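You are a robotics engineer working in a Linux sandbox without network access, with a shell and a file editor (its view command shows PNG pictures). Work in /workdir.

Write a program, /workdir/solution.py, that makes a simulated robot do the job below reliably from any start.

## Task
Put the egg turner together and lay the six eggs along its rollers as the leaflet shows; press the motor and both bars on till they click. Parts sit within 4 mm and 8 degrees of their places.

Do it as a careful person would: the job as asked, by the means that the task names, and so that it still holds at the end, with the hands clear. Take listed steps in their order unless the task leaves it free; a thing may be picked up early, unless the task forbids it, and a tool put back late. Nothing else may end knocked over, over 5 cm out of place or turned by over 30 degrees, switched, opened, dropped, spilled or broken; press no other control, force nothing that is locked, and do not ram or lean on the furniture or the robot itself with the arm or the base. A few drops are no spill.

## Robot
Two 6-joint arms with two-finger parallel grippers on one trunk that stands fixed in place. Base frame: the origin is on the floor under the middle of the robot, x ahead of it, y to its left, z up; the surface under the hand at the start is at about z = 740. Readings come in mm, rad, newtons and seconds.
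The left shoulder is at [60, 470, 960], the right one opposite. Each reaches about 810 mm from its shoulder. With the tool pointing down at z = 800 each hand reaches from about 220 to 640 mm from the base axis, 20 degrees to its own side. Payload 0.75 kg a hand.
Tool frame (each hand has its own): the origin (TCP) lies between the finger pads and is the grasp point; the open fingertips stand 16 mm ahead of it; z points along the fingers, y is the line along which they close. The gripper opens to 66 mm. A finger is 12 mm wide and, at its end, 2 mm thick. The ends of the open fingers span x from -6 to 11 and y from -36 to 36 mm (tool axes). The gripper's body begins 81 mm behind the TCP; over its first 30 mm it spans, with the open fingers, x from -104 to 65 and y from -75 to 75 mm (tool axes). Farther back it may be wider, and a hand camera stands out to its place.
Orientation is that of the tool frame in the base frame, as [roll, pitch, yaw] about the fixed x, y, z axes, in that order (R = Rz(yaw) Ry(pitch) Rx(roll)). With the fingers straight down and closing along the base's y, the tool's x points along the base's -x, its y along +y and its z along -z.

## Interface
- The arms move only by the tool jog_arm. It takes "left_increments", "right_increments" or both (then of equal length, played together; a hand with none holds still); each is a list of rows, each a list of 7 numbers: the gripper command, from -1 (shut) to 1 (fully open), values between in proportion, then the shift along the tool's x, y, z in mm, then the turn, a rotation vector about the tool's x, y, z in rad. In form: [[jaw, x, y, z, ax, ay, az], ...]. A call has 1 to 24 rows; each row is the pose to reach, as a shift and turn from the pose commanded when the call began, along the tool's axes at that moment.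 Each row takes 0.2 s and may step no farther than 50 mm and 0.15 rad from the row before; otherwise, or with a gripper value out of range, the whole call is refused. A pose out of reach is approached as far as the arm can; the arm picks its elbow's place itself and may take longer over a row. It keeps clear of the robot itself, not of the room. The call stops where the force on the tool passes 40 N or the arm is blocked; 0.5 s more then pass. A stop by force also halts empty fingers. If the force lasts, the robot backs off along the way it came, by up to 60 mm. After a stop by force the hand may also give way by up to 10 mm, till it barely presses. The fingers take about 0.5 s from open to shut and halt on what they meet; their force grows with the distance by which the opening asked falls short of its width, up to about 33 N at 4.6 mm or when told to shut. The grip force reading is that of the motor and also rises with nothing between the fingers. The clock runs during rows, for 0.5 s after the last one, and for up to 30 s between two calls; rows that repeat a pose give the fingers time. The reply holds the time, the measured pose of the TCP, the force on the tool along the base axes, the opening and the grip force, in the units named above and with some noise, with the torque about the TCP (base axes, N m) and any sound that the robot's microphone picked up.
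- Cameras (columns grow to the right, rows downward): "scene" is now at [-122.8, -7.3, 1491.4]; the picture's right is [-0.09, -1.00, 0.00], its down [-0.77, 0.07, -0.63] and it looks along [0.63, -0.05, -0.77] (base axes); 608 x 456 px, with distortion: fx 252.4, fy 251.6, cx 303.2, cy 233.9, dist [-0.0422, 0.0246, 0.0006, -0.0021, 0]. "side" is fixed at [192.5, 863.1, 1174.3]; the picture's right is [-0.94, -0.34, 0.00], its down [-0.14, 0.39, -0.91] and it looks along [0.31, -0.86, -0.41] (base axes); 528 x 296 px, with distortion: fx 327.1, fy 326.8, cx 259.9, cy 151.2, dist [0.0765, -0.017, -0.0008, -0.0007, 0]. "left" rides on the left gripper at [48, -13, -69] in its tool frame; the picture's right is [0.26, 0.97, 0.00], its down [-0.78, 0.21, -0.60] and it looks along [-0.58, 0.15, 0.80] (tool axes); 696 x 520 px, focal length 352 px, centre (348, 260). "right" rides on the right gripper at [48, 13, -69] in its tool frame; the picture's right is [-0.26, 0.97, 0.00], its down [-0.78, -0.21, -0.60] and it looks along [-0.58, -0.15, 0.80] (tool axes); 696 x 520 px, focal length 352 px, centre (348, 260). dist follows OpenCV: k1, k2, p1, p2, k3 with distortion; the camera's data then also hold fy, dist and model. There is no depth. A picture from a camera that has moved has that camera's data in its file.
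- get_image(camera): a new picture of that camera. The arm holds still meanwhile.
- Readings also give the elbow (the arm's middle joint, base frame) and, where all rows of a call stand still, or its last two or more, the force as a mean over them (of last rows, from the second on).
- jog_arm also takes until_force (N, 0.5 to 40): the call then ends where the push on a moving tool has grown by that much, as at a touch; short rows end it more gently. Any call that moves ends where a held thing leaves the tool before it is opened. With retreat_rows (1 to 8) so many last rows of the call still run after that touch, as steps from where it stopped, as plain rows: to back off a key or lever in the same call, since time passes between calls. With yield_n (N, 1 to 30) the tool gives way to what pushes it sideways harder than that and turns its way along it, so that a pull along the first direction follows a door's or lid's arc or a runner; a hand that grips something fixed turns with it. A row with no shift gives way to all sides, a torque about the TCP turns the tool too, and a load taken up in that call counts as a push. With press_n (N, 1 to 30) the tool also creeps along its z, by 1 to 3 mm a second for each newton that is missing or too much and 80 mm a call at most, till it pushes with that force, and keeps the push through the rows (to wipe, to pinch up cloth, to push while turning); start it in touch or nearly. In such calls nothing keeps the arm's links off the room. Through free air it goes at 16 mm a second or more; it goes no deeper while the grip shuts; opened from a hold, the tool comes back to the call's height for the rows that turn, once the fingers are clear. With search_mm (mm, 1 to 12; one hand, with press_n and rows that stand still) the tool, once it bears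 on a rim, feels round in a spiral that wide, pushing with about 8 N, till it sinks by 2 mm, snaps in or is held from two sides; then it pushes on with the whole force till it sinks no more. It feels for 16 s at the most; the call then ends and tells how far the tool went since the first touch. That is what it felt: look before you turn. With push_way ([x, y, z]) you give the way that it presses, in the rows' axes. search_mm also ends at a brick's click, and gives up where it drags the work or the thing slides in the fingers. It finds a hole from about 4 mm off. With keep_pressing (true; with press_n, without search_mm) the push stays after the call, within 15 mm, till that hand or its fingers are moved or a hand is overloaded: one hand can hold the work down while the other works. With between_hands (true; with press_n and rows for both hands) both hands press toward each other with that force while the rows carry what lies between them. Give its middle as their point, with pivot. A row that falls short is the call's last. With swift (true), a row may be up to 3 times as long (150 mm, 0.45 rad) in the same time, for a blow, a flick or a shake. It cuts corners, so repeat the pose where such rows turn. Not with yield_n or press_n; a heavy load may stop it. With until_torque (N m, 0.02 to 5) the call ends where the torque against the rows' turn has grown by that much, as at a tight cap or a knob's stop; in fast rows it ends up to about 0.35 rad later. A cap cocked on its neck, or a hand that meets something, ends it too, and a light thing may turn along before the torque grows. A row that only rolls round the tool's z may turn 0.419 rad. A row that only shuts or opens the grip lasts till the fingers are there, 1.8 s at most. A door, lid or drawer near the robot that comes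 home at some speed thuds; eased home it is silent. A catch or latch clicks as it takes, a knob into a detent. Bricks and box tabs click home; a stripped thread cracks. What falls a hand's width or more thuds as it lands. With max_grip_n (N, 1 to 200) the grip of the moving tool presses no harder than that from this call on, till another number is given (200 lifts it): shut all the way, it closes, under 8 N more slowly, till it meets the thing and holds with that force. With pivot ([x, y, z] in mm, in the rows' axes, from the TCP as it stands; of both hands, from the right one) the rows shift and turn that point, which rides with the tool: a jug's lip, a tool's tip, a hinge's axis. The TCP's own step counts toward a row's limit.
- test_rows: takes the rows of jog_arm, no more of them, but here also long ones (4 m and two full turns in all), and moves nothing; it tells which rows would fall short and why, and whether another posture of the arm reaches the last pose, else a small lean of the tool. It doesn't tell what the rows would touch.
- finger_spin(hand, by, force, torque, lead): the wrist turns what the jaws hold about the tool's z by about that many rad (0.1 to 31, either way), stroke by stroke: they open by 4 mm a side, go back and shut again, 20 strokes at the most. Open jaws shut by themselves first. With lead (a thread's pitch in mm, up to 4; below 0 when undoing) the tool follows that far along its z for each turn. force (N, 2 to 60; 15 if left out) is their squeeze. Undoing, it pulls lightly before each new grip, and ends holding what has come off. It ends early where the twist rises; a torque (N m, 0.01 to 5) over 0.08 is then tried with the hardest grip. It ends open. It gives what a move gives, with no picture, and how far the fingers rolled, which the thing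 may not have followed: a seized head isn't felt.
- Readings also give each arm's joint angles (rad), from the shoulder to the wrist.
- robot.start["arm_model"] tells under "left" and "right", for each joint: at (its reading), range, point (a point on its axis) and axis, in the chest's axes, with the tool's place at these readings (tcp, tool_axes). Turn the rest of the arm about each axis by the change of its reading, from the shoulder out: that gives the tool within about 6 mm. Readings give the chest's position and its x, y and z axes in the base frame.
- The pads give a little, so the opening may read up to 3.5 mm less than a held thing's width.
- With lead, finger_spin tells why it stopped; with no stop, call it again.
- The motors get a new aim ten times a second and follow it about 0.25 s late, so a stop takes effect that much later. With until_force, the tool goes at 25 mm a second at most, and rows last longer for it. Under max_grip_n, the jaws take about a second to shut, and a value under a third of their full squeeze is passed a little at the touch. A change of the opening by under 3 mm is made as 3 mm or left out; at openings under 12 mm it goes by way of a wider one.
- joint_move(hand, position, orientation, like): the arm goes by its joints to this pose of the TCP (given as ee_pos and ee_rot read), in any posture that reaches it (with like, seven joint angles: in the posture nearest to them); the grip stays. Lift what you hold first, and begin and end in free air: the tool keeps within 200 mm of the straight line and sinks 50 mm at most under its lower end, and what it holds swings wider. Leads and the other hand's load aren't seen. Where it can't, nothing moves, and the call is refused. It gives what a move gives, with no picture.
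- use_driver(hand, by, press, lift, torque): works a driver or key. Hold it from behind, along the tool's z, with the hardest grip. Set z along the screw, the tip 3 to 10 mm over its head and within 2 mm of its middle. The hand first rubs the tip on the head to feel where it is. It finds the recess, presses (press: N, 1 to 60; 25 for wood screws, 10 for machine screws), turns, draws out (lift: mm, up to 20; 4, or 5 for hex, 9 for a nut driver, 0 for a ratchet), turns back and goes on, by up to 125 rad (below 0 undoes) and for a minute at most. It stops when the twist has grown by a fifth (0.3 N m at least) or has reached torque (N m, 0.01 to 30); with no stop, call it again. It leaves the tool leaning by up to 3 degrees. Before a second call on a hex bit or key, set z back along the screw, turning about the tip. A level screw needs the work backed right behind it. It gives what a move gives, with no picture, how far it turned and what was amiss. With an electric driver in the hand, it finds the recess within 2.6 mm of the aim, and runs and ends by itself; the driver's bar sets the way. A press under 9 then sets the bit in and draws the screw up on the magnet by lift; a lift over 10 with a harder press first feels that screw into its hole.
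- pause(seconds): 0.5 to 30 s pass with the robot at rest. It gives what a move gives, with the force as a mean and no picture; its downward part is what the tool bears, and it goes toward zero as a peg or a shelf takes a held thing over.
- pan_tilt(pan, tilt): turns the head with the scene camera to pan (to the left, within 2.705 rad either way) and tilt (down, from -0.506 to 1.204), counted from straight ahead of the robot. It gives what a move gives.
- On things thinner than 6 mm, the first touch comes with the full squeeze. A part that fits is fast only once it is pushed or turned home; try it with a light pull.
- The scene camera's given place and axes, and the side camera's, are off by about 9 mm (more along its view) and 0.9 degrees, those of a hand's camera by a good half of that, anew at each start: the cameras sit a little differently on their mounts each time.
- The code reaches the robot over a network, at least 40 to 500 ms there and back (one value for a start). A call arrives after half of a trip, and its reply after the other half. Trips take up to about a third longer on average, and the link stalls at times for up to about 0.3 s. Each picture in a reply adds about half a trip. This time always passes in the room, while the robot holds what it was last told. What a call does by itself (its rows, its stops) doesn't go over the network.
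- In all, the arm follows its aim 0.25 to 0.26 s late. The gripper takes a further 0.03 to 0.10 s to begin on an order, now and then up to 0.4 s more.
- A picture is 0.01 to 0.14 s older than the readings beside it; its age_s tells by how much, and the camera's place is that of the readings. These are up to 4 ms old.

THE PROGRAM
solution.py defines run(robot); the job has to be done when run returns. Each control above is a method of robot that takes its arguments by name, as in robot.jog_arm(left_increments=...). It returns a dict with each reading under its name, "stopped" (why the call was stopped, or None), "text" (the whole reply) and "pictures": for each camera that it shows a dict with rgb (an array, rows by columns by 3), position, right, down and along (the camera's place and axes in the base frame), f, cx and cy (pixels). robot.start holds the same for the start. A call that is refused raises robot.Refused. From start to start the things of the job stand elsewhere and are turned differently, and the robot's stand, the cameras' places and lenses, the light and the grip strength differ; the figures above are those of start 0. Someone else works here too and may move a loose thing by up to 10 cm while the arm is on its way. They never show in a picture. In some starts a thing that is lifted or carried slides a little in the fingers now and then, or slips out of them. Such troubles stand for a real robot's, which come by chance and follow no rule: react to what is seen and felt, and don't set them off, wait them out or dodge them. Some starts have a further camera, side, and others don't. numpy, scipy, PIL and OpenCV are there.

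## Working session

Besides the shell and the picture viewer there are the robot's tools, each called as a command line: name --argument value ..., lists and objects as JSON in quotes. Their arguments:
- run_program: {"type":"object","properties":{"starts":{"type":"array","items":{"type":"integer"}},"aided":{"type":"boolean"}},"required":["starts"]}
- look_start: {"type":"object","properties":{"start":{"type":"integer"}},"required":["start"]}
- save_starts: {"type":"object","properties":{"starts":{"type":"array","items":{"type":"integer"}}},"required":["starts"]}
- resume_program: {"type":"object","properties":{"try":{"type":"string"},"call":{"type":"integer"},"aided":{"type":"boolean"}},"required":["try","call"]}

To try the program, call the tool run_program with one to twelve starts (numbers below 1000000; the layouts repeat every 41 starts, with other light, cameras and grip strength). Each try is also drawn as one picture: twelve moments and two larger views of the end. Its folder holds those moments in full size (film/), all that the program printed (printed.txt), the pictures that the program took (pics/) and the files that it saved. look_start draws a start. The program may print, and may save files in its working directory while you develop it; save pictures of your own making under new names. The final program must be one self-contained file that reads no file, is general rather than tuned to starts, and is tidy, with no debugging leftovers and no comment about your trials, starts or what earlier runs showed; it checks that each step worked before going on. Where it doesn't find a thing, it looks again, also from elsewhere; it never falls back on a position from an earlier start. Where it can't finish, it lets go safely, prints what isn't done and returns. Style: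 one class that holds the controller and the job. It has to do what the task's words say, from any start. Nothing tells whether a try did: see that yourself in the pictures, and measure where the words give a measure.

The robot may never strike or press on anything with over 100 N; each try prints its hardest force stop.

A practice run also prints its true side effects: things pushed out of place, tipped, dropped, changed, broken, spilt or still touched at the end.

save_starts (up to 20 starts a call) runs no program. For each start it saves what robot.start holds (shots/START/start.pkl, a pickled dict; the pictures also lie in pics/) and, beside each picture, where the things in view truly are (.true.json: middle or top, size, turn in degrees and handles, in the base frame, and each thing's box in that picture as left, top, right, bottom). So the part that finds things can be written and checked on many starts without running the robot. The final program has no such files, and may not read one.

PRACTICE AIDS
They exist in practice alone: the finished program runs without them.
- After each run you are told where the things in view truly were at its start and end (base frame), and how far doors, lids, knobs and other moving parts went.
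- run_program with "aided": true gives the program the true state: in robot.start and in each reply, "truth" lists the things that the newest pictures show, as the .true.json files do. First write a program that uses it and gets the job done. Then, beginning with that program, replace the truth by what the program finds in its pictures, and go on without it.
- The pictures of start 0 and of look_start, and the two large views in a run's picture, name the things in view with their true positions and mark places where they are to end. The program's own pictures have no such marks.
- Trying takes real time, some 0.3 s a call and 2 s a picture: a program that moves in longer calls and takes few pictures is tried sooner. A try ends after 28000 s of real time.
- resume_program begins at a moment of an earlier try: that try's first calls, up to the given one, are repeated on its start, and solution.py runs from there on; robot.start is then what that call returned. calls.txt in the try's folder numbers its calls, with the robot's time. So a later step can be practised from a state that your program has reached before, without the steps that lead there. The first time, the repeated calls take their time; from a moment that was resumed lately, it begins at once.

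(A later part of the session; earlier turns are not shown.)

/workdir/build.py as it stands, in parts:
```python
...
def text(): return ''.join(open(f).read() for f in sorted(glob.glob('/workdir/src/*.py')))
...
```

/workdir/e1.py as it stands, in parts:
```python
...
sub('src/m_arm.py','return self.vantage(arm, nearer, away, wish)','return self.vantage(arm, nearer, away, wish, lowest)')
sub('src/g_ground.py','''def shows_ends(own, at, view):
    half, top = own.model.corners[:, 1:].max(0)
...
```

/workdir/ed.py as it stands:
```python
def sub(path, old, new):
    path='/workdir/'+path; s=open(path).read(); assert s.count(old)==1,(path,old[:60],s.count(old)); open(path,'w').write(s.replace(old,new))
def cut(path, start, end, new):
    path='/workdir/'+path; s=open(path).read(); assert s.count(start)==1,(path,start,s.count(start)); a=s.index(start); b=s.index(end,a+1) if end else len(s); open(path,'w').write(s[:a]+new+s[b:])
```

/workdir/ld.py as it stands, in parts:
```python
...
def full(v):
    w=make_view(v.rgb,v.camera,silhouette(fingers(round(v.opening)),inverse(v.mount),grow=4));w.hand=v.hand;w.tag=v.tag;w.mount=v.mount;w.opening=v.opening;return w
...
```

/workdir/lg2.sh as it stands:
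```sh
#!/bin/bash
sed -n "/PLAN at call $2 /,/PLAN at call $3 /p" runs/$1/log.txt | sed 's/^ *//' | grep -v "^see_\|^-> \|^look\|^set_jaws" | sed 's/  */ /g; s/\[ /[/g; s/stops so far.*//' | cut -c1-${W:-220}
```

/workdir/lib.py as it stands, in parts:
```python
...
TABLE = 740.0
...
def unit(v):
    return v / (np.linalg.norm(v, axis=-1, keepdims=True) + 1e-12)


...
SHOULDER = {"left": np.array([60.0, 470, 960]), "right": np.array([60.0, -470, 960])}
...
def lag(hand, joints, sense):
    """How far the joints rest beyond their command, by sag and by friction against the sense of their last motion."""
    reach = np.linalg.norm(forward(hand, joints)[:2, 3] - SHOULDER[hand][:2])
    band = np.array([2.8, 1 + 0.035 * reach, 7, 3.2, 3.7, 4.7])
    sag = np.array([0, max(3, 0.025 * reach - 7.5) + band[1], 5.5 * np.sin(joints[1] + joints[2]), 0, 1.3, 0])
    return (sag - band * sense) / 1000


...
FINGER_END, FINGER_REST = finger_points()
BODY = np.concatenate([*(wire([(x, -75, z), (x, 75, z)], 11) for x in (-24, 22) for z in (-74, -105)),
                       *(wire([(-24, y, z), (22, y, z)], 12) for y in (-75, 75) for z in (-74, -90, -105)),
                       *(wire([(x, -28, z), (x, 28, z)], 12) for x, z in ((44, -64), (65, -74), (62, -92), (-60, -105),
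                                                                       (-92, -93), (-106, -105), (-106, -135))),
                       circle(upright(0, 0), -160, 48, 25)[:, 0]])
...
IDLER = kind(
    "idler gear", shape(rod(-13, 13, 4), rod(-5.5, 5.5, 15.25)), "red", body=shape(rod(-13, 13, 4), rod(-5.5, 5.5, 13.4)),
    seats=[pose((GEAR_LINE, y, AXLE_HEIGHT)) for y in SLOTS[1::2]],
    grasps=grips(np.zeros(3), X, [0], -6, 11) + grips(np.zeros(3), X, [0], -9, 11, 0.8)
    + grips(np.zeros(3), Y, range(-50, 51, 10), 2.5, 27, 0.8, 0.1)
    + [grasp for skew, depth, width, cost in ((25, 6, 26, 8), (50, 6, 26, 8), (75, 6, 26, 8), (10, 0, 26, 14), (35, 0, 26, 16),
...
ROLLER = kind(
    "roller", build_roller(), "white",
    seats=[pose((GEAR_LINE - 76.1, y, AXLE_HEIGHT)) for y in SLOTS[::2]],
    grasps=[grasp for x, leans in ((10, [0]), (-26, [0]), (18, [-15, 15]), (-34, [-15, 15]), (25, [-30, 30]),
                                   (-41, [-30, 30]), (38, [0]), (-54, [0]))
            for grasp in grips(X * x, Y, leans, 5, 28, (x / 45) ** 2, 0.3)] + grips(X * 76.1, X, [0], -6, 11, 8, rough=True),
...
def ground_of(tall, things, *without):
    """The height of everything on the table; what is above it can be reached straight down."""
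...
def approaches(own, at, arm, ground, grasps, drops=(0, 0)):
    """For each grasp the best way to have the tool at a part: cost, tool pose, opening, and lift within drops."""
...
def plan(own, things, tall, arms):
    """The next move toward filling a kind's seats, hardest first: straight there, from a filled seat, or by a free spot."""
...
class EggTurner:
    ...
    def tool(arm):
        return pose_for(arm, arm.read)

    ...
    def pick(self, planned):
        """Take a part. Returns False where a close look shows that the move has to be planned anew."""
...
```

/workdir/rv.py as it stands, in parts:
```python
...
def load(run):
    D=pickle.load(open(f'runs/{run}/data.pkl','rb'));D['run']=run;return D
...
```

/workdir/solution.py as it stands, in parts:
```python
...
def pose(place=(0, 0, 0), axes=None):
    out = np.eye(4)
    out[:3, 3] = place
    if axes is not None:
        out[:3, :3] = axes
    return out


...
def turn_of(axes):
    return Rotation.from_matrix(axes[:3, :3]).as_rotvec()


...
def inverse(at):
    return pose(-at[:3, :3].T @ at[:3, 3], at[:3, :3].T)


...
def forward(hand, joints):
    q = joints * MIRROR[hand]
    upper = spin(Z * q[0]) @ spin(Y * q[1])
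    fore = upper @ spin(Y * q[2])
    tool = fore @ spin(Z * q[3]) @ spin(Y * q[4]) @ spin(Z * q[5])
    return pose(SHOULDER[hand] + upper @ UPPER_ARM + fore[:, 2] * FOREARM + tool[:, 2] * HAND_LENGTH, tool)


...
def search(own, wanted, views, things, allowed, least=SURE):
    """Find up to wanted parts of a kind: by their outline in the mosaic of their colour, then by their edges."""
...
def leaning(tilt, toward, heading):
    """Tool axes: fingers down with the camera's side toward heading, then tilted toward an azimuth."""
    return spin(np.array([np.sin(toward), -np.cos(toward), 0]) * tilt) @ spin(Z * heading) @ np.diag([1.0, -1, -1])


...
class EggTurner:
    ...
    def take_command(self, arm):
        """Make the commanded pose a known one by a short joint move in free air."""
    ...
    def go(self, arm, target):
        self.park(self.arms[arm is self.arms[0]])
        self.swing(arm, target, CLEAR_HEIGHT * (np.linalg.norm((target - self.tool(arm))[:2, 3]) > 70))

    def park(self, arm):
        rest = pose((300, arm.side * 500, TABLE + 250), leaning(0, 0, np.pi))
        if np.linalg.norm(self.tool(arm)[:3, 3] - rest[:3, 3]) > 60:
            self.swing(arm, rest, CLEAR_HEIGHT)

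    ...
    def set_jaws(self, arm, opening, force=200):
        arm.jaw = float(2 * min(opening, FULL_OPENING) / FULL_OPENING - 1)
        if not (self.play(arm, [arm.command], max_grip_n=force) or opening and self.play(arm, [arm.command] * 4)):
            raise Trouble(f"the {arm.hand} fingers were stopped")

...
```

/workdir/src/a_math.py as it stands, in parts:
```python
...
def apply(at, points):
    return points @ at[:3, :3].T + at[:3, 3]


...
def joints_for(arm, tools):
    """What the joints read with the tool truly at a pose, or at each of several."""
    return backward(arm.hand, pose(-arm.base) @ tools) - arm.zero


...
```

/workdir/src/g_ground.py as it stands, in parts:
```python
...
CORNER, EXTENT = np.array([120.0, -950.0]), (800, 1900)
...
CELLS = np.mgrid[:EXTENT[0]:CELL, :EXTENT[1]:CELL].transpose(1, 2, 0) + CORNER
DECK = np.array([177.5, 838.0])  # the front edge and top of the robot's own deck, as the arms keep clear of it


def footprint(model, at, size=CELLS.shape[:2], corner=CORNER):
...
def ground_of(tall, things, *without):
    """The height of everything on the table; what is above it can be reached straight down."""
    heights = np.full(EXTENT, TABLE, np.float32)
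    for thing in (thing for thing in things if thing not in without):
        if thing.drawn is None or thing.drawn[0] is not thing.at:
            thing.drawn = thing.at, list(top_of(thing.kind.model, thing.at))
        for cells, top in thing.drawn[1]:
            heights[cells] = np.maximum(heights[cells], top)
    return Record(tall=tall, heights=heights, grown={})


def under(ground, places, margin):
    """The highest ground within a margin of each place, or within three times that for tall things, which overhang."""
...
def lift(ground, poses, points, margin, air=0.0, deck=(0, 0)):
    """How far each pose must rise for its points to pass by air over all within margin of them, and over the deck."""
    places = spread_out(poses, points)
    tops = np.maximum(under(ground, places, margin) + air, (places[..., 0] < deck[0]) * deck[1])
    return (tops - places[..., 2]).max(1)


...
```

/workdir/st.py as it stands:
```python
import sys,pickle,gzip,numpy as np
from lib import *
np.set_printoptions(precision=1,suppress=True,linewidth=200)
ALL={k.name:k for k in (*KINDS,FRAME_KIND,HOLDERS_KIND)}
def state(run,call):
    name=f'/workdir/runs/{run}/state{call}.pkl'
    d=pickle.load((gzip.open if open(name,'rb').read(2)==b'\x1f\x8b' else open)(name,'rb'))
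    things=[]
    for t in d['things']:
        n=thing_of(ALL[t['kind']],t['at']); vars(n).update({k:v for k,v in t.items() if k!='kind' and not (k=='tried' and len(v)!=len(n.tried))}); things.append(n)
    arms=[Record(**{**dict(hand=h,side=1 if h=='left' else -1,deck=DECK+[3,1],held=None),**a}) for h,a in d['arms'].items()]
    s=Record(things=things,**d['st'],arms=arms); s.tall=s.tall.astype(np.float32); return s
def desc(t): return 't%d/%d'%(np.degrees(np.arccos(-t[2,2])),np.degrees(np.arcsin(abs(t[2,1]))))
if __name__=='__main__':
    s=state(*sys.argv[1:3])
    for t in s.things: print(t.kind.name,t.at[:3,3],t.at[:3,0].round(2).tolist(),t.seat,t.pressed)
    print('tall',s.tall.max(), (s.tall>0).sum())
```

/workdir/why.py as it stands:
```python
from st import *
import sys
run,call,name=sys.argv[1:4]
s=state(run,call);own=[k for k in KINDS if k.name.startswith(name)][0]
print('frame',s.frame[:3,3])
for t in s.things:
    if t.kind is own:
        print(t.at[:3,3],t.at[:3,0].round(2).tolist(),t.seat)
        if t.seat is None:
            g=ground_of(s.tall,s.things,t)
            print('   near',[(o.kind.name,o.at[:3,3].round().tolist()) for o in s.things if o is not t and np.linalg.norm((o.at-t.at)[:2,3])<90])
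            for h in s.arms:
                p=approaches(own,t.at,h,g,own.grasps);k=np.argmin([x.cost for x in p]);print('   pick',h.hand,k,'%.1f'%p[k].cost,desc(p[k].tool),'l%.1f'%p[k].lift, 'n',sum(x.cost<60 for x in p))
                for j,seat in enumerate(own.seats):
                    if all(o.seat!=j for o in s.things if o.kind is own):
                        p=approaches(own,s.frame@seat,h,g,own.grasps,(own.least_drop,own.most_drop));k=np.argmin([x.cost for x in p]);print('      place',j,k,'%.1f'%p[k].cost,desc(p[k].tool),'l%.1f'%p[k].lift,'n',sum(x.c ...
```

```bash
cd /workdir && ./lg2.sh 038_start35 288 299 | cut -c1-330 | tail -22; grep "stopped in\|robot's body\|robot" runs/038_start35/log.txt | cut -c1-400 | head -8; python - <<'E'
from st import *
s=state('038_start35',288); print([a.deck for a in s.arms], s.things[1].at[:3,3])
E
```

```text
#293 jog_arm l 11 F [-0.5 -0.7 1.6] w 65.9 0.0 
miss [-0.2 -0.2 -0.2] [-0. 2.7 -0.2]
recognise idler gear[198. 454.1 752.6] V92 (t=663)
refit F25 idler gear V92 s0.58 n102 [-1.7 -3.2 -4.7] [-2.4 -11.1 -0.2]
refit F26 idler gear V92 s0.67 n103 [0.1 0. 0.2] [0.6 0.4 -0.8]
SEEN True idler gear[198.9 452.6 752.8] x [-0.33, 0.57, -0.75] seat None TRUE [193, 454, 752] yaw -31 tilt 101
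#295 jog_arm l 1 F [0.3 0.1 1.8] w 40.1 0.0 
glide left <[235.6 492.8 866.3] t46> (t=665)
#296 jog_arm l 11 F [-0.5 -0.5 -3.1] w 40.1 0.0 
miss [-0.8 0.7 -2.7] [-1.3 1.9 -3. ]
travel left <[206.4 457.8 866.3] t40> (t=668)
#297 jog_arm l 10 F [4.5 1.8 -1.5] w 40.1 0.0 
miss [0.4 -0.4 -1.1] [0.9 1.4 0.3]
glide left <[206.4 457.8 791.8] t40> (t=670)
#298 jog_arm l 11 F [0.9 0.1 2.6] w 40.1 0.1 left hand out of reach, approached as far as the arm can: row 3 (row 3: the arm would meet the robot's body; short by 20.0 mm and 0.0 rad)
!! the left arm was stopped
!! the left arm was stopped
!! STEP Trouble the left arm was stopped 
glide left <[205.9 457.1 865. ] t40> (t=671)
#299 jog_arm l 7 F [-0.7 -1. -4.8] w 40.1 0.0 
miss [1.6 1.6 -1.2] [-2.6 -3.2 -4.1]
PLAN at call 299 idler gear move(left idler gear[198.9 452.6 752.8] [382. 417.5 753.4] g55 c21.6 pick1.3 o40 place2.9 l0.7) seatNone 8.1s
    #298 jog_arm l 11 F [0.9 0.1 2.6] w 40.1 0.1  left hand out of reach, approached as far as the arm can: row 3 (row 3: the arm would meet the robot's body; short by 20.0 mm and 0.0 rad)
    #309 jog_arm l 11 F [ 0.2 -0.3  2.7] w 40.1 0.1  left hand out of reach, approached as far as the arm can: row 3 (row 3: the arm would meet the robot's body; short by 18.0 mm and 0.0 rad)
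    #319 jog_arm l 11 F [1.6 0.7 2.5] w 40.1 0.1  left hand out of reach, approached as far as the arm can: row 3 (row 3: the arm would meet the robot's body; short by 19.0 mm and 0.0 rad)
    #330 jog_arm l 11 F [ 1.6 -0.4  3. ] w 40.1 0.0  left hand out of reach, approached as far as the arm can: row 3 (row 3: the arm would meet the robot's body; short by 18.0 mm and 0.0 rad)
    #343 jog_arm l 12 F [1.4 1.5 2.3] w 65.9 0.1  left hand out of reach, approached as far as the arm can: row 3 (row 3: the arm would meet the robot's body; short by 16.0 mm and 0.0 rad)
    #353 jog_arm l 11 F [0.6 1.1 1.9] w 38.0 0.1  left hand out of reach, approached as far as the arm can: row 3 (row 3: the arm would meet the robot's body; short by 20.0 mm and 0.0 rad)
    #366 jog_arm l 12 F [ 1.8 -0.4  2. ] w 65.9 0.0  left hand out of reach, approached as far as the arm can: row 3 (row 3: the arm would meet the robot's body; short by 16.0 mm and 0.0 rad)
[array([181.4, 843.7]), array([183. , 840.4])] [ 419.9 -102.6  740. ]
```

View /workdir/runs/038_start35/film.png

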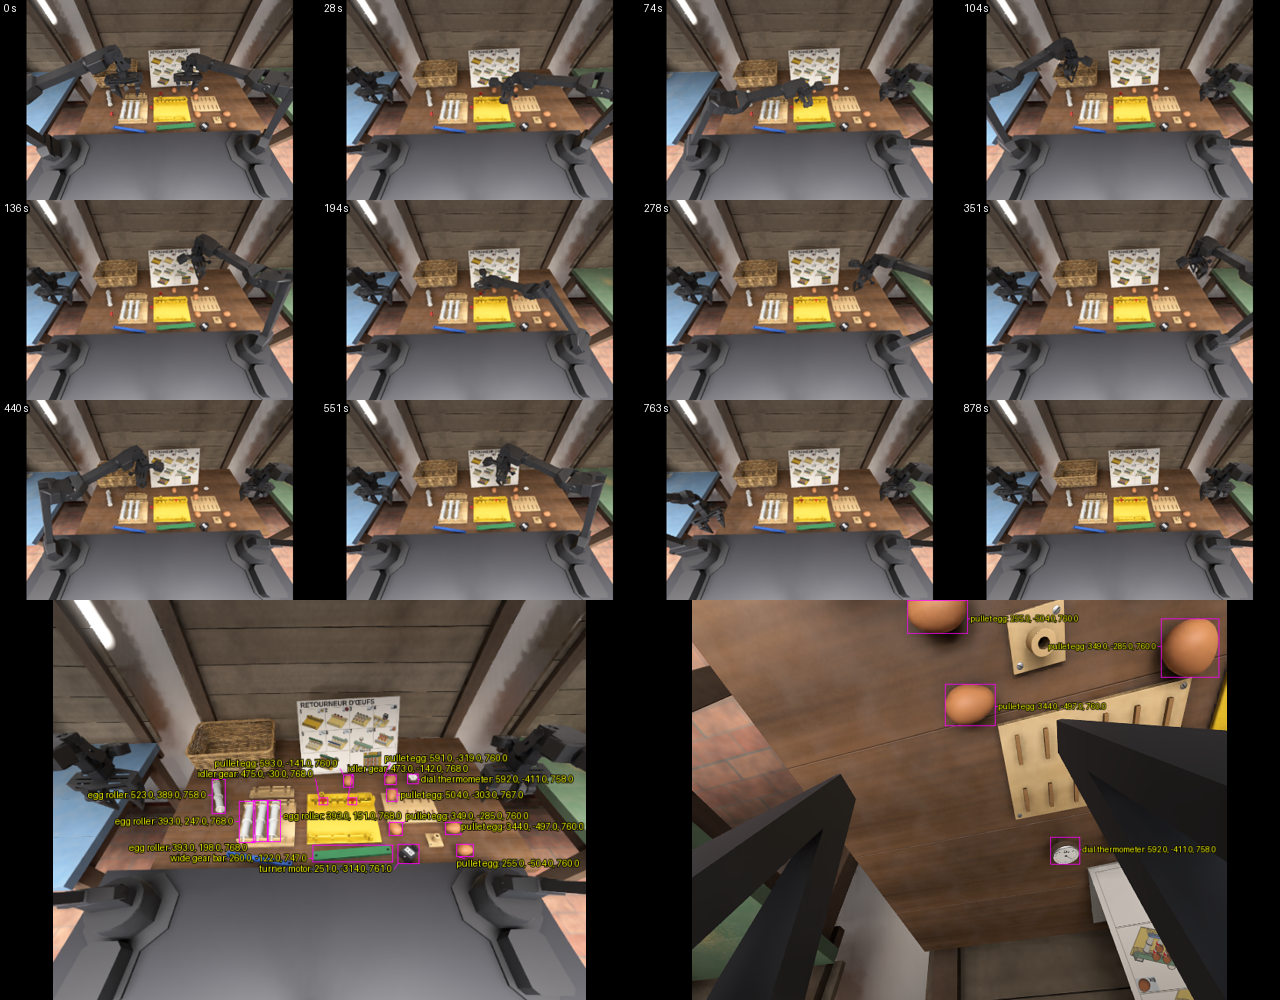

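```bash
cd /workdir && cat > t17.py <<'E'
from st import *
for call in (288,299,310,320,331,343,354):
    s=state('038_start35',call)
    t=[t for t in s.things if t.kind is IDLER and t.seat is None][0]
    g=ground_of(s.tall,s.things,t); h=s.arms[0]
    k={288:109,299:55,310:57,320:55,331:38,343:None,354:None}[call]
    if k is None: continue
    p=approaches(IDLER,t.at,h,g,IDLER.grasps)[k]
    T=p.tool.copy()
    print(call,'tool',T[:3,3],'z',T[:3,2].round(2).tolist(),'x',T[:3,0].round(2).tolist(),'q',joints_for(h,T).round(2).tolist())
    for z in (866,845,T[2,3]):
        T[2,3]=z; P=apply(T,BODY); r=np.linalg.norm(P[:,:2]-[60,470],axis=1); j=r.argmin()
        print('   z',round(z),'nearest body pt',P[j],'r %.0f'%r[j],'minx',P[P[:,0].argmin()])
E
python t17.py; sed -n 95,137p src/a_math.py; cat dk.py | head -30
```

```text
288 tool [208.  463.9 761. ] z [-0.5, -0.53, -0.69] x [-0.55, -0.41, 0.72] q [-0.37, 0.52, 2.41, 0.32, 1.03, -0.04]
   z 866 nearest body pt [190.6 496.7 961.4] r 133 minx [183.2 549.5 926.5]
   z 845 nearest body pt [190.6 496.7 940.4] r 133 minx [183.2 549.5 905.5]
   z 761 nearest body pt [190.6 496.7 856.5] r 133 minx [183.2 549.5 821.5]
299 tool [206.  456.4 759.6] z [-0.42, -0.31, -0.85] x [-0.84, -0.22, 0.49] q [-0.2, 0.35, 2.55, 0.27, 0.79, -0.22]
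   z 866 nearest body pt [172.6 491.1 956.4] r 115 minx [172.6 491.1 956.4]
   z 845 nearest body pt [172.6 491.1 935.4] r 115 minx [172.6 491.1 935.4]
   z 760 nearest body pt [172.6 491.1 850. ] r 115 minx [172.6 491.1 850. ]
310 tool [207.1 458.  757.3] z [-0.56, -0.44, -0.7] x [-0.67, -0.24, 0.7] q [-0.27, 0.53, 2.39, 0.27, 1.02, -0.16]
   z 866 nearest body pt [191.6 498.9 958.5] r 135 minx [191.6 498.9 958.5]
   z 845 nearest body pt [191.6 498.9 937.5] r 135 minx [191.6 498.9 937.5]
   z 757 nearest body pt [191.6 498.9 849.9] r 135 minx [191.6 498.9 849.9]
320 tool [206.3 457.8 759.7] z [-0.42, -0.3, -0.85] x [-0.85, -0.2, 0.49] q [-0.19, 0.36, 2.54, 0.26, 0.8, -0.23]
   z 866 nearest body pt [173.5 493.  956.4] r 116 minx [173.5 493.  956.4]
   z 845 nearest body pt [173.5 493.  935.4] r 116 minx [173.5 493.  935.4]
   z 760 nearest body pt [173.5 493.  850.1] r 116 minx [173.5 493.  850.1]
331 tool [204.9 452.6 761.6] z [-0.78, -0.11, -0.62] x [0.54, 0.4, -0.74] q [-0.0, 0.6, 2.28, 0.06, 1.19, -2.81]
   z 866 nearest body pt [218.7 451.  999.1] r 160 minx [218.7 451.  999.1]
   z 845 nearest body pt [218.7 451.  978.1] r 160 minx [218.7 451.  978.1]
   z 762 nearest body pt [218.7 451.  894.6] r 160 minx [218.7 451.  894.6]

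def forward(hand, joints):
    q = joints * MIRROR[hand]
    upper = spin(Z * q[0]) @ spin(Y * q[1])
    fore = upper @ spin(Y * q[2])
    tool = fore @ spin(Z * q[3]) @ spin(Y * q[4]) @ spin(Z * q[5])
    return pose(SHOULDER[hand] + upper @ UPPER_ARM + fore[:, 2] * FOREARM + tool[:, 2] * HAND_LENGTH, tool)


def backward(hand, tools):
    """Elbow-up joint angles for one tool pose or a stack of them; NaN where out of reach."""
    wrist = tools[..., :3, 3] - tools[..., :3, 2] * HAND_LENGTH - SHOULDER[hand]
    span, upper = np.linalg.norm(wrist, axis=-1), np.linalg.norm(UPPER_ARM)
    yaw = np.arctan2(wrist[..., 1], wrist[..., 0])
    dip = np.arccos(wrist[..., 2] / span)
    with np.errstate(invalid="ignore"):
        shoulder = dip - np.arccos((upper ** 2 + span ** 2 - FOREARM ** 2) / (2 * upper * span))
        fore = dip + np.arccos((FOREARM ** 2 + span ** 2 - upper ** 2) / (2 * FOREARM * span))
    shoulder = shoulder - np.arctan2(UPPER_ARM[0], UPPER_ARM[2])
    cy, sy, cf, sf = np.cos(yaw), np.sin(yaw), np.cos(fore), np.sin(fore)
    rows = [np.stack(r, -1) for r in ((cy * cf, sy * cf, -sf), (-sy, cy, 0 * cy), (cy * sf, sy * sf, cf))]
    m = np.stack(rows, -2) @ tools[..., :3, :3]
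    wrist_joints = (np.arctan2(m[..., 1, 2], m[..., 0, 2]), np.arccos(np.clip(m[..., 2, 2], -1, 1)),
                    np.arctan2(m[..., 2, 1], -m[..., 2, 0]))
    return np.stack([yaw, shoulder, fore - shoulder, *wrist_joints], -1) * MIRROR[hand]


def jacobian(hand, joints):
    """How the tool moves (mm, rad) for each joint."""
    now = forward(hand, joints)
    return np.array([offset(now, forward(hand, joints + 1e-5 * e)) / 1e-5 for e in np.eye(6)]).T


def pose_for(arm, joints):
    """Where the tool truly is at these readings of the joints."""
    return shifted(forward(arm.hand, joints + arm.zero), arm.base)


def joints_for(arm, tools):
    """What the joints read with the tool truly at a pose, or at each of several."""
    return backward(arm.hand, pose(-arm.base) @ tools) - arm.zero


from st import *
import re,glob,os
for f in sorted(glob.glob('runs/0[23]*/log.txt')):
    L=open(f).read().split('\n')
    for i,l in enumerate(L):
        if "robot's body" in l: print(f[5:-8],L[i-1].strip()[:60],re.findall(r'short by [\d.]+',l))
```

```bash
cd /workdir && head -50 x_probe.py; cat build.py; sed -n 78,94p src/a_math.py
```

```text
def run(robot):
    import pickle,re
    e=EggTurner(robot);out=[]
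    for hand in HANDS: e.take_command(hand)
    e.park('right')
    hand='left'
    def test(ps):
        rows=[[e.arms[hand].jaw,*(back@p)[:3,3].tolist(),*turn_of(back@p).tolist()] for p in ps]
        t=robot.test_rows(left_increments=rows)['text']
        m=re.search(r'row (\d+): ([^;]*); short by ([\d.]+)',t)
        return (int(m[1])-1,m[2],float(m[3])) if m else None
    y,heading=215,90
    e.go('left',pose((300,y,930),leaning(0,0,np.radians(heading))))
    for opening in (44,26,0):
      e.set_jaws(hand,opening)
      back=inverse(forward(hand,e.arms[hand].command))
      for side in (0,8,15):
        res=[]
        for x in (200,210,218,226,234,242,250):
            ax=spin(Y*np.radians(side))@leaning(0,0,np.radians(heading))
            zs=np.arange(900,735,-7)
            ps=[pose((x,y,z),ax) for z in zs]
            r=test(ps)
            if r:
                z=zs[r[0]]+r[2]
                res.append('%d:%.0f'%(x,z)+('' if 'body' in r[1] else r[1][:7]))
            else: res.append('%d:ok'%x);break
        print(opening,side,*res)
    e.set_jaws(hand,44)
    back=inverse(forward(hand,e.arms[hand].command))
    ps=[pose((300-x,y,930-z),leaning(0,0,np.radians(heading))) for x,z in ((30,10),(60,20),(90,30),(115,40),(115,60),(115,80),(115,90),(115,100))]
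    print(robot.jog_arm(left_increments=[[e.arms[hand].jaw,*(back@p)[:3,3].tolist(),*turn_of(back@p).tolist()] for p in ps])['text'][:900])
import glob,sys
def text(): return ''.join(open(f).read() for f in sorted(glob.glob('/workdir/src/*.py')))
open('/workdir/lib.py','w').write(text())
if len(sys.argv)>1:
    t=text()
    if sys.argv[1]=='dev': t+='\n\n'+open('/workdir/devhook.py').read()
    for f in sys.argv[2:]: t+='\n\n'+open(f).read()
    open('/workdir/solution.py','w').write(t)
    """Axes whose x is axis and whose z is as near to up as that allows."""
    axis = unit(np.asarray(axis, float))
    side = np.cross(up, axis)
    side = unit(side if np.linalg.norm(side) > 1e-6 else np.cross(axis, X if abs(axis[0]) < 0.9 else Y))
    return np.c_[axis, side, np.cross(axis, side)]


# ---------------------------------------------------------------- arm kinematics

LOWEST = np.array([-3.05, -1.81, 0.21, -3.05, 0.05, -3.05])
HIGHEST = np.array([3.05, 1.22, 3.1, 3.05, 2.19, 3.05])
WORK_LOWEST = np.array([-1.0, -1.0, 0.45, -1.6, 0.25, -2.85])
WORK_HIGHEST = np.array([1.7, 1.228, 2.7, 1.6, 2.05, 2.85])
SHOULDER = {"left": np.array([60.0, 470, 960]), "right": np.array([60.0, -470, 960])}
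MIRROR = {"left": np.array([-1, 1, 1, -1, 1, -1]), "right": np.ones(6)}
UPPER_ARM, FOREARM, HAND_LENGTH = np.array([60.0, 0, 300]), 300.0, 199.7
```

```bash
cd /workdir && cat > x_base.py <<'E'
def run(robot):
    import pickle,re
    e=EggTurner(robot);out=[]
    for arm in e.arms: e.take_command(arm)
    e.park(e.arms[1])
    arm=e.arms[0]
    def test(ps):
        rows=[[arm.jaw,*(back@p)[:3,3].tolist(),*turn_of(back@p).tolist()] for p in ps]
        try: t=robot.test_rows(left_increments=rows)['text']
        except robot.Refused as r: return (-1,str(r),0)
        m=re.search(r'row (\d+): ([^;]*); short by ([\d.]+)',t)
        return (int(m[1])-1,m[2],float(m[3])) if m else None
    for heading in (0,90,175):
        e.go(arm,pose((360,470,930),leaning(0,0,np.radians(heading))))
        for opening in (40,):
            e.set_jaws(arm,opening)
            back=inverse(forward('left',arm.command))
            for tilt in (0,20,40):
                for az in (-55,-35,-15,0,25):
                    for z in (760,800,850,900):
                        a=np.radians(az);u=np.array([np.cos(a),np.sin(a),0])
                        ax=leaning(np.radians(tilt),a+np.pi,np.radians(heading)+a)
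                        rs=np.r_[350,np.linspace(300,90,22)]
                        ps=[pose(np.array([60,470,z])+u*r,ax) for r in rs]
                        r=test(ps)
                        out.append(dict(heading=heading,tilt=tilt,az=az,z=z,ps=ps,res=r,opening=opening,rs=rs))
    pickle.dump(out,open('probe.pkl','wb'))
    print(len(out))
E
python - <<'E'
import build
open('/workdir/solution.py','w').write(build.text()+'\n\n'+open('/workdir/x_base.py').read())
E
rm -rf runs/038_start3[1678]/pics runs/038_start*/pics
```

```text
(no output)
```

run_program --starts '[35]' --aided true

```text
start 35: the program ran to its end; ended at 45 s after 192 calls; force stops 0; side effects: none; picture: runs/039_start35/film.png
truly, at the start (base frame, mm): egg roller middle [393.0, 247.0, 768.0], turned -90.0 degrees; egg roller middle [393.0, 198.0, 768.0], turned -90.0 degrees; egg roller middle [393.0, 151.0, 768.0], turned -90.0 degrees; egg roller middle [523.0, 389.0, 758.0], turned -70.0 degrees; idler gear middle [563.0, -27.0, 753.0], turned 108.0 degrees; idler gear middle [424.0, 45.0, 752.0], turned -116.0 degrees; idler gear middle [372.0, 336.0, 753.0], turned 4.0 degrees; dial thermometer middle [592.0, -411.0, 758.0], turned -95.0 degrees; pullet egg middle [255.0, -504.0, 760.0], turned 179.0 degrees; pullet egg middle [504.0, -303.0, 767.0], turned 76.0 degrees; pullet egg middle [593.0, -141.0, 760.0], turned -92.0 degrees; pullet egg middle [349.0, -285.0, 760.0], turned -64.0 degrees; pullet egg middle [591.0, -319.0, 760.0], turned 42.0 degrees; pullet egg middle [344.0, -497.0, 760.0], turned -1.0 degrees; turner motor middle [251.0, -314.0, 761.0], turned 36.0 degrees; wide gear bar middle [260.0, -122.0, 747.0], turned -86.0 degrees
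truly, at the end (base frame, mm): egg roller middle [393.0, 247.0, 768.0], turned -90.0 degrees; egg roller middle [393.0, 198.0, 768.0], turned -90.0 degrees; egg roller middle [393.0, 151.0, 768.0], turned -90.0 degrees; egg roller middle [523.0, 389.0, 758.0], turned -70.0 degrees; idler gear middle [563.0, -27.0, 753.0], turned 108.0 degrees; idler gear middle [424.0, 45.0, 752.0], turned -116.0 degrees; idler gear middle [372.0, 336.0, 753.0], turned 4.0 degrees; dial thermometer middle [592.0, -411.0, 758.0], turned -95.0 degrees; pullet egg middle [255.0, -504.0, 760.0], turned 179.0 degrees; pullet egg middle [504.0, -303.0, 767.0], turned 76.0 degrees; pullet egg middle [593.0, -141.0, 760.0], turned -92.0 degrees; pullet egg middle [349.0, -285.0, 760.0], turned -64.0 degrees; pullet egg middle [591.0, -319.0, 760.0], turned 42.0 degrees; pullet egg middle [344.0, -497.0, 760.0], turned -1.0 degrees; turner motor middle [251.0, -314.0, 761.0], turned 36.0 degrees; wide gear bar middle [260.0, -122.0, 747.0], turned -86.0 degrees
180
```

```bash
cd /workdir && cat > t18.py <<'E'
from st import *
out=pickle.load(open('runs/039_start35/probe.pkl','rb'))
from collections import Counter
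print(Counter(o['res'][1][:50] if o['res'] else None for o in out))
f=np.r_[FINGER_END,FINGER_REST]+Y*20
P=np.concatenate([BODY,f,f*[1,-1,1]])
for o in out:
    r=o['res']
    if r and 'body' in r[1] and r[0]>0:
        k=r[0]; T=o['ps'][k].copy(); u=unit((o['ps'][0]-o['ps'][1])[:3,3]); T[:3,3]+=u*min(r[2],10)
        W=apply(T,P); deck=np.where(W[:,2]<838,W[:,0],999).min()
        hi=W[W[:,2]>=838]; rr=np.linalg.norm(hi[:,:2]-[60,470],axis=1); j=rr.argmin()
        if deck>186: print(o['heading'],o['tilt'],o['az'],o['z'],'r%.0f'%(o['rs'][k]+r[2]),'short',r[2],'deck %.0f'%deck,'near r%.0f'%rr[j],hi[j]-[60,470,0])
E
python t18.py | cut -c1-110 | head -120
```

```text
Counter({"the arm would meet the robot's body": 120, 'joint 6 at its end (1 is at the shoulder)': 60})
90 0 -55 900 r132 short 12.0 deck 999 near r55 [ 30.7 -45.6 974. ]
90 0 -35 900 r135 short 5.0 deck 999 near r60 [ 48.6 -35.2 974. ]
90 0 -15 800 r187 short 7.0 deck 195 near r112 [107.9 -30.  874. ]
90 0 -15 900 r131 short 11.0 deck 999 near r55 [ 52.9 -15.2 974. ]
90 0 0 800 r182 short 12.0 deck 196 near r105 [105.  -1. 874.]
90 0 0 850 r150 short 10.0 deck 187 near r75 [ 75.  -1. 924.]
90 0 0 900 r129 short 9.0 deck 999 near r54 [ 54.  -1. 974.]
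90 0 25 900 r137 short 7.0 deck 999 near r62 [ 56.6  25.3 974. ]
90 20 -55 900 r132 short 12.0 deck 999 near r85 [ 47.8 -70.1 995.2]
90 20 -35 850 r146 short 6.0 deck 190 near r101 [ 82.  -58.7 945.2]
90 20 -35 900 r135 short 5.0 deck 999 near r90 [ 73.  -52.3 995.2]
90 20 -15 850 r142 short 12.0 deck 208 near r95 [ 91.3 -25.5 945.2]
90 20 -15 900 r131 short 11.0 deck 999 near r85 [ 81.7 -22.9 995.2]
90 20 0 850 r139 short 9.0 deck 212 near r94 [ 93.8  -1.  945.2]
90 20 0 900 r129 short 9.0 deck 999 near r84 [ 83.8  -1.  995.2]
90 20 25 850 r146 short 6.0 deck 201 near r101 [ 91.8  41.7 945.2]
90 20 25 900 r137 short 7.0 deck 999 near r92 [ 83.7  37.9 995.2]
90 40 -55 900 r125 short 5.0 deck 999 near r98 [ 57.1 -79.8 901.6]
90 40 -35 900 r129 short 9.0 deck 999 near r102 [ 84.3 -57.8 901.6]
90 40 -15 850 r142 short 12.0 deck 200 near r113 [109.6 -28.3 851.6]
90 40 -15 900 r124 short 4.0 deck 999 near r97 [ 94.1 -24.2 901.6]
90 40 0 850 r137 short 7.0 deck 202 near r110 [110.2   1.  851.6]
90 40 0 900 r122 short 12.0 deck 999 near r93 [ 93.2   1.  901.6]
90 40 25 850 r146 short 6.0 deck 193 near r119 [107.6  51.3 851.6]
90 40 25 900 r132 short 12.0 deck 999 near r103 [ 93.1  44.5 901.6]
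175 0 -55 900 r117 short 7.0 deck 999 near r52 [ 29.8 -42.3 974. ]
175 0 -35 900 r121 short 11.0 deck 999 near r55 [ 44.9 -31.3 974. ]
175 0 -15 800 r174 short 4.0 deck 192 near r108 [101.2 -38.6 874. ]
175 0 -15 900 r121 short 11.0 deck 999 near r55 [ 52.9 -14.1 974. ]
175 0 0 800 r166 short 6.0 deck 200 near r100 [ 99.8 -11.1 874. ]
175 0 0 900 r116 short 6.0 deck 999 near r51 [ 50.8   0.1 974. ]
175 0 25 800 r179 short 9.0 deck 186 near r113 [106.9  37.6 874. ]
175 0 25 900 r120 short 10.0 deck 999 near r55 [ 49.6  23.2 974. ]
175 20 -55 900 r121 short 11.0 deck 999 near r84 [ 38.6 -74.4 992.2]
175 20 -35 900 r124 short 4.0 deck 999 near r88 [ 65.  -59.  992.2]
175 20 -15 900 r124 short 4.0 deck 999 near r88 [ 81.3 -33.2 992.2]
175 20 0 900 r118 short 8.0 deck 999 near r82 [ 81.1 -11.1 992.2]
175 20 25 900 r124 short 4.0 deck 999 near r88 [ 83.6  26.8 992.2]
175 40 -55 900 r121 short 11.0 deck 999 near r104 [ 42.7 -94.5 894.3]
175 40 -35 900 r121 short 11.0 deck 999 near r104 [ 72.5 -74.2 894.3]
175 40 -15 900 r123 short 13.0 deck 999 near r104 [ 93.5 -44.9 894.3]
175 40 0 900 r120 short 10.0 deck 999 near r104 [101.9 -19.2 894.3]
175 40 25 900 r124 short 4.0 deck 999 near r108 [104.1  27.4 894.3]
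```

```bash
cd /workdir && cat > t17.py <<'E'
from st import *
for call in (288,299,310,320,331):
    s=state('038_start35',call)
    t=[t for t in s.things if t.kind is IDLER and t.seat is None][0]
    g=ground_of(s.tall,s.things,t); h=s.arms[0]
    k={288:109,299:55,310:57,320:55,331:38,343:None,354:None}[call]
    p=approaches(IDLER,t.at,h,g,IDLER.grasps)[k]
    T=p.tool.copy()
    f=np.r_[FINGER_END,FINGER_REST]+Y*p.opening/2
    P=np.concatenate([BODY,f,f*[1,-1,1]])
    for z in (845,830,T[2,3]):
        T[2,3]=z; q=joints_for(h,T); N=forward('left',q-lag('left',q,np.zeros(6))); W=apply(N,P); V=apply(T,P)
        print(call,'z',round(z),'nominal-true',(N-T)[:3,3],'minx nominal',W[np.where(W[:,2]<850,W[:,0],999).argmin()],'true',V[np.where(V[:,2]<850,V[:,0],999).argmin()])
print(h.zero.round(3).tolist(),h.base)
E
python t17.py
```

```text
288 z 845 nominal-true [-7.4  4.2  1.1] minx nominal [175.4 472.3 839.5] true [182.6 466.2 838.6]
288 z 830 nominal-true [-7.5  4.   1.2] minx nominal [175.4 472.1 824.7] true [182.6 466.2 823.6]
288 z 761 nominal-true [-7.6  2.8  2.1] minx nominal [175.3 470.9 756.4] true [182.6 466.2 754.6]
299 z 845 nominal-true [-5.7  5.   0.8] minx nominal [180.2 476.5 832.8] true [184.8 469.8 831.8]
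299 z 830 nominal-true [-5.8  4.7  0.9] minx nominal [180.1 476.2 817.8] true [184.8 469.8 816.8]
299 z 760 nominal-true [-6.1  2.7  1.6] minx nominal [179.9 474.2 747.9] true [184.8 469.8 746.4]
310 z 845 nominal-true [-6.6  5.   1.2] minx nominal [176.2 474.3 837.4] true [182.  467.5 836.3]
310 z 830 nominal-true [-6.7  4.8  1.3] minx nominal [176.2 474.1 822.5] true [182.  467.5 821.3]
310 z 757 nominal-true [-6.9  3.6  2.1] minx nominal [176.  472.9 750.4] true [182.  467.5 748.6]
320 z 845 nominal-true [-5.6  5.   0.9] minx nominal [180.8 478.2 832.8] true [185.3 471.4 831.8]
320 z 830 nominal-true [-5.7  4.7  1. ] minx nominal [180.8 477.9 817.9] true [185.3 471.4 816.8]
320 z 760 nominal-true [-6.1  2.8  1.6] minx nominal [180.5 475.9 748. ] true [185.3 471.4 746.5]
331 z 845 nominal-true [-3.1  6.9  2.2] minx nominal [183.4 476.2 843.4] true [185.3 467.9 841.2]
331 z 830 nominal-true [-3.1  6.8  2.3] minx nominal [183.3 476.1 828.4] true [185.3 467.9 826.2]
331 z 762 nominal-true [-3.4  6.2  2.6] minx nominal [183.1 475.6 760.2] true [185.3 467.9 757.7]
[-0.011, -0.005, -0.004, 0.045, -0.011, 0.037] [ 0.8  0.4 -0.4]
```

```bash
cd /workdir && python - <<'E'
from ed import sub
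sub('src/g_ground.py', '''as the arms keep clear of it
''','''as the arms keep clear of it
BARE = np.where(np.hypot(*(np.abs(np.indices(EXTENT).T + CORNER) - SHOULDER["left"][:2]).T) < 130, 900, TABLE)  # the arms' feet
''')
sub('src/g_ground.py', '''    heights = np.full(EXTENT, TABLE, np.float32)
''','''    heights = BARE.astype(np.float32, order="C")
''')
E
python build.py; python - <<'E'
from st import *
print(BARE.shape, BARE[65,1420],BARE[75,1420],BARE[65,480],BARE[65,950],BARE.flags['C_CONTIGUOUS'])
E
python why.py 038_start35 288 idler | tail -8; python why.py 038_start35 288 egg | grep -A2 "^\[ *2[56]"; python why.py 038_start35 288 motor | head -9; grep -n "ground_of(" src/*.py | grep "0 \*\|\[\]"
```

```text
(800, 1900) 900.0 740.0 900.0 740.0 True
[ 477.8 -144.9  768. ] [1.0, -0.0, 0.0] 0
[198.  454.1 752.6] [-0.61, 0.14, -0.78] None
   near []
   pick left 89 1.3 t38/3 l0.0 n 6
      place 1 128 1.8 t35/3 l6.6 n 85
   pick right 0 inf t51/51 l0.0 n 0
      place 1 2 0.2 t7/0 l1.0 n 124
[478.7 -32.4 768. ] [1.0, -0.01, 0.0] 2
[ 258.5 -507.1  762.3] [-0.03, -1.0, -0.0] None
   near [('egg', [347.0, -499.0, 760.0])]
   pick left 0 inf t49/0 l0.0 n 0
frame [ 419.5 -102.8  740. ]
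[ 246.5 -306.3  741.5] [-0.57, 0.82, 0.02] None
   near []
   pick left 0 inf t51/0 l0.0 n 0
      place 0 0 inf t50/0 l0.0 n 0
   pick right 41 0.1 t1/1 l0.0 n 38
      place 0 41 0.1 t0/0 l0.5 n 52
src/m_arm.py:148:        return poses[np.argmax(lift(ground_of(self.tall, []), poses, self.bulk(arm), 8) <= 0)]
src/n_job.py:246:        low = ground_of(0 * self.tall, self.things)
```

```bash
cd /workdir && python - <<'E'
from ed import sub
sub('src/g_ground.py', '''BARE = np.where(np.hypot(*(np.abs(np.indices(EXTENT).T + CORNER) - SHOULDER["left"][:2]).T) < 130, 900, TABLE)  # the arms' feet
''','')
sub('src/g_ground.py', '''    heights = BARE.astype(np.float32, order="C")
''','''    heights = np.full(EXTENT, TABLE, np.float32)
''')
sub('src/g_ground.py', '''    tops = np.maximum(under(ground, places, margin) + air, (places[..., 0] < deck[0]) * deck[1])
''','''    foot = np.abs(np.abs(places[..., 1]) - SHOULDER["left"][1]) < 70  # each arm's foot stands out from the deck
    tops = np.maximum(under(ground, places, margin) + air, (places[..., 0] < deck[0] + 10 * foot) * (deck[1] + 55 * foot))
''')
E
python build.py; python why.py 038_start35 288 idler | tail -7 | head -4; python why.py 038_start35 288 egg | grep -A10 "^\[ *2[56]" | grep "pick r"; python - <<'E'
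from st import *
import time
for run,call,own in (('038_start35',288,IDLER),('038_start35',158,IDLER),('038_start32',351,ROLLER),('038_start34',135,IDLER),('038_start37',188,IDLER),('038_start37',101,IDLER),('038_start37',70,IDLER),('038_start32',70,IDLER),('038_start32',102,IDLER),('038_start24',70,IDLER)):
    s=state(run,call);t=time.time();m=plan(own,s.things,s.tall,s.arms)
    print(run,call,*( (m.arm.hand,m.thing.at[:3,3],m.goal[:3,3],m.seat,'g%d c%.1f'%(m.grasp,m.cost),desc(m.pick.tool),'l%.1f'%m.pick.lift) if m else ('None',)),'%.1fs'%(time.time()-t))
E
```

```text
[198.  454.1 752.6] [-0.61, 0.14, -0.78] None
   near []
   pick left 89 1.2 t37/1 l0.0 n 4
      place 1 128 1.8 t35/3 l6.6 n 85
   pick right 44 0.2 t15/0 l0.0 n 65
038_start35 288 None 7.1s
038_start35 158 left [204.4 452.1 759.2] [478.2 -88.8 768. ] 1 g1 c4.6 t37/2 l0.0 1.4s
038_start32 351 left [637.6 167.  758. ] [464.7 379.8 758. ] None g25 c19.4 t37/0 l0.0 1.1s
038_start34 135 left [635.9 112.4 753.9] [395.  -13.1 761.4] None g0 c9.3 t30/2 l0.0 8.5s
038_start37 188 left [324.7 231.9 752.9] [428.  -62.  761.4] None g56 c17.9 t19/12 l0.0 8.0s
038_start37 101 left [654.7 228.9 754.2] [428.4 -22.  761.4] None g11 c8.9 t25/0 l0.0 14.7s
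038_start37 70 left [625.  275.2 754.1] [526.7 -32.8 768. ] 2 g0 c4.8 t15/2 l0.0 1.5s
038_start32 70 left [465.1 329.3 753.9] [526.4 -30.4 768. ] 2 g0 c3.7 t2/2 l0.0 1.4s
038_start32 102 left [516.8 344.2 753.3] [393.1 -19.9 761.4] None g0 c7.0 t0/0 l0.0 12.2s
038_start24 70 right [625.2   2.  753.8] [ 495.8 -502.3  753.4] None g120 c28.2 t43/4 l0.1 8.6s
```

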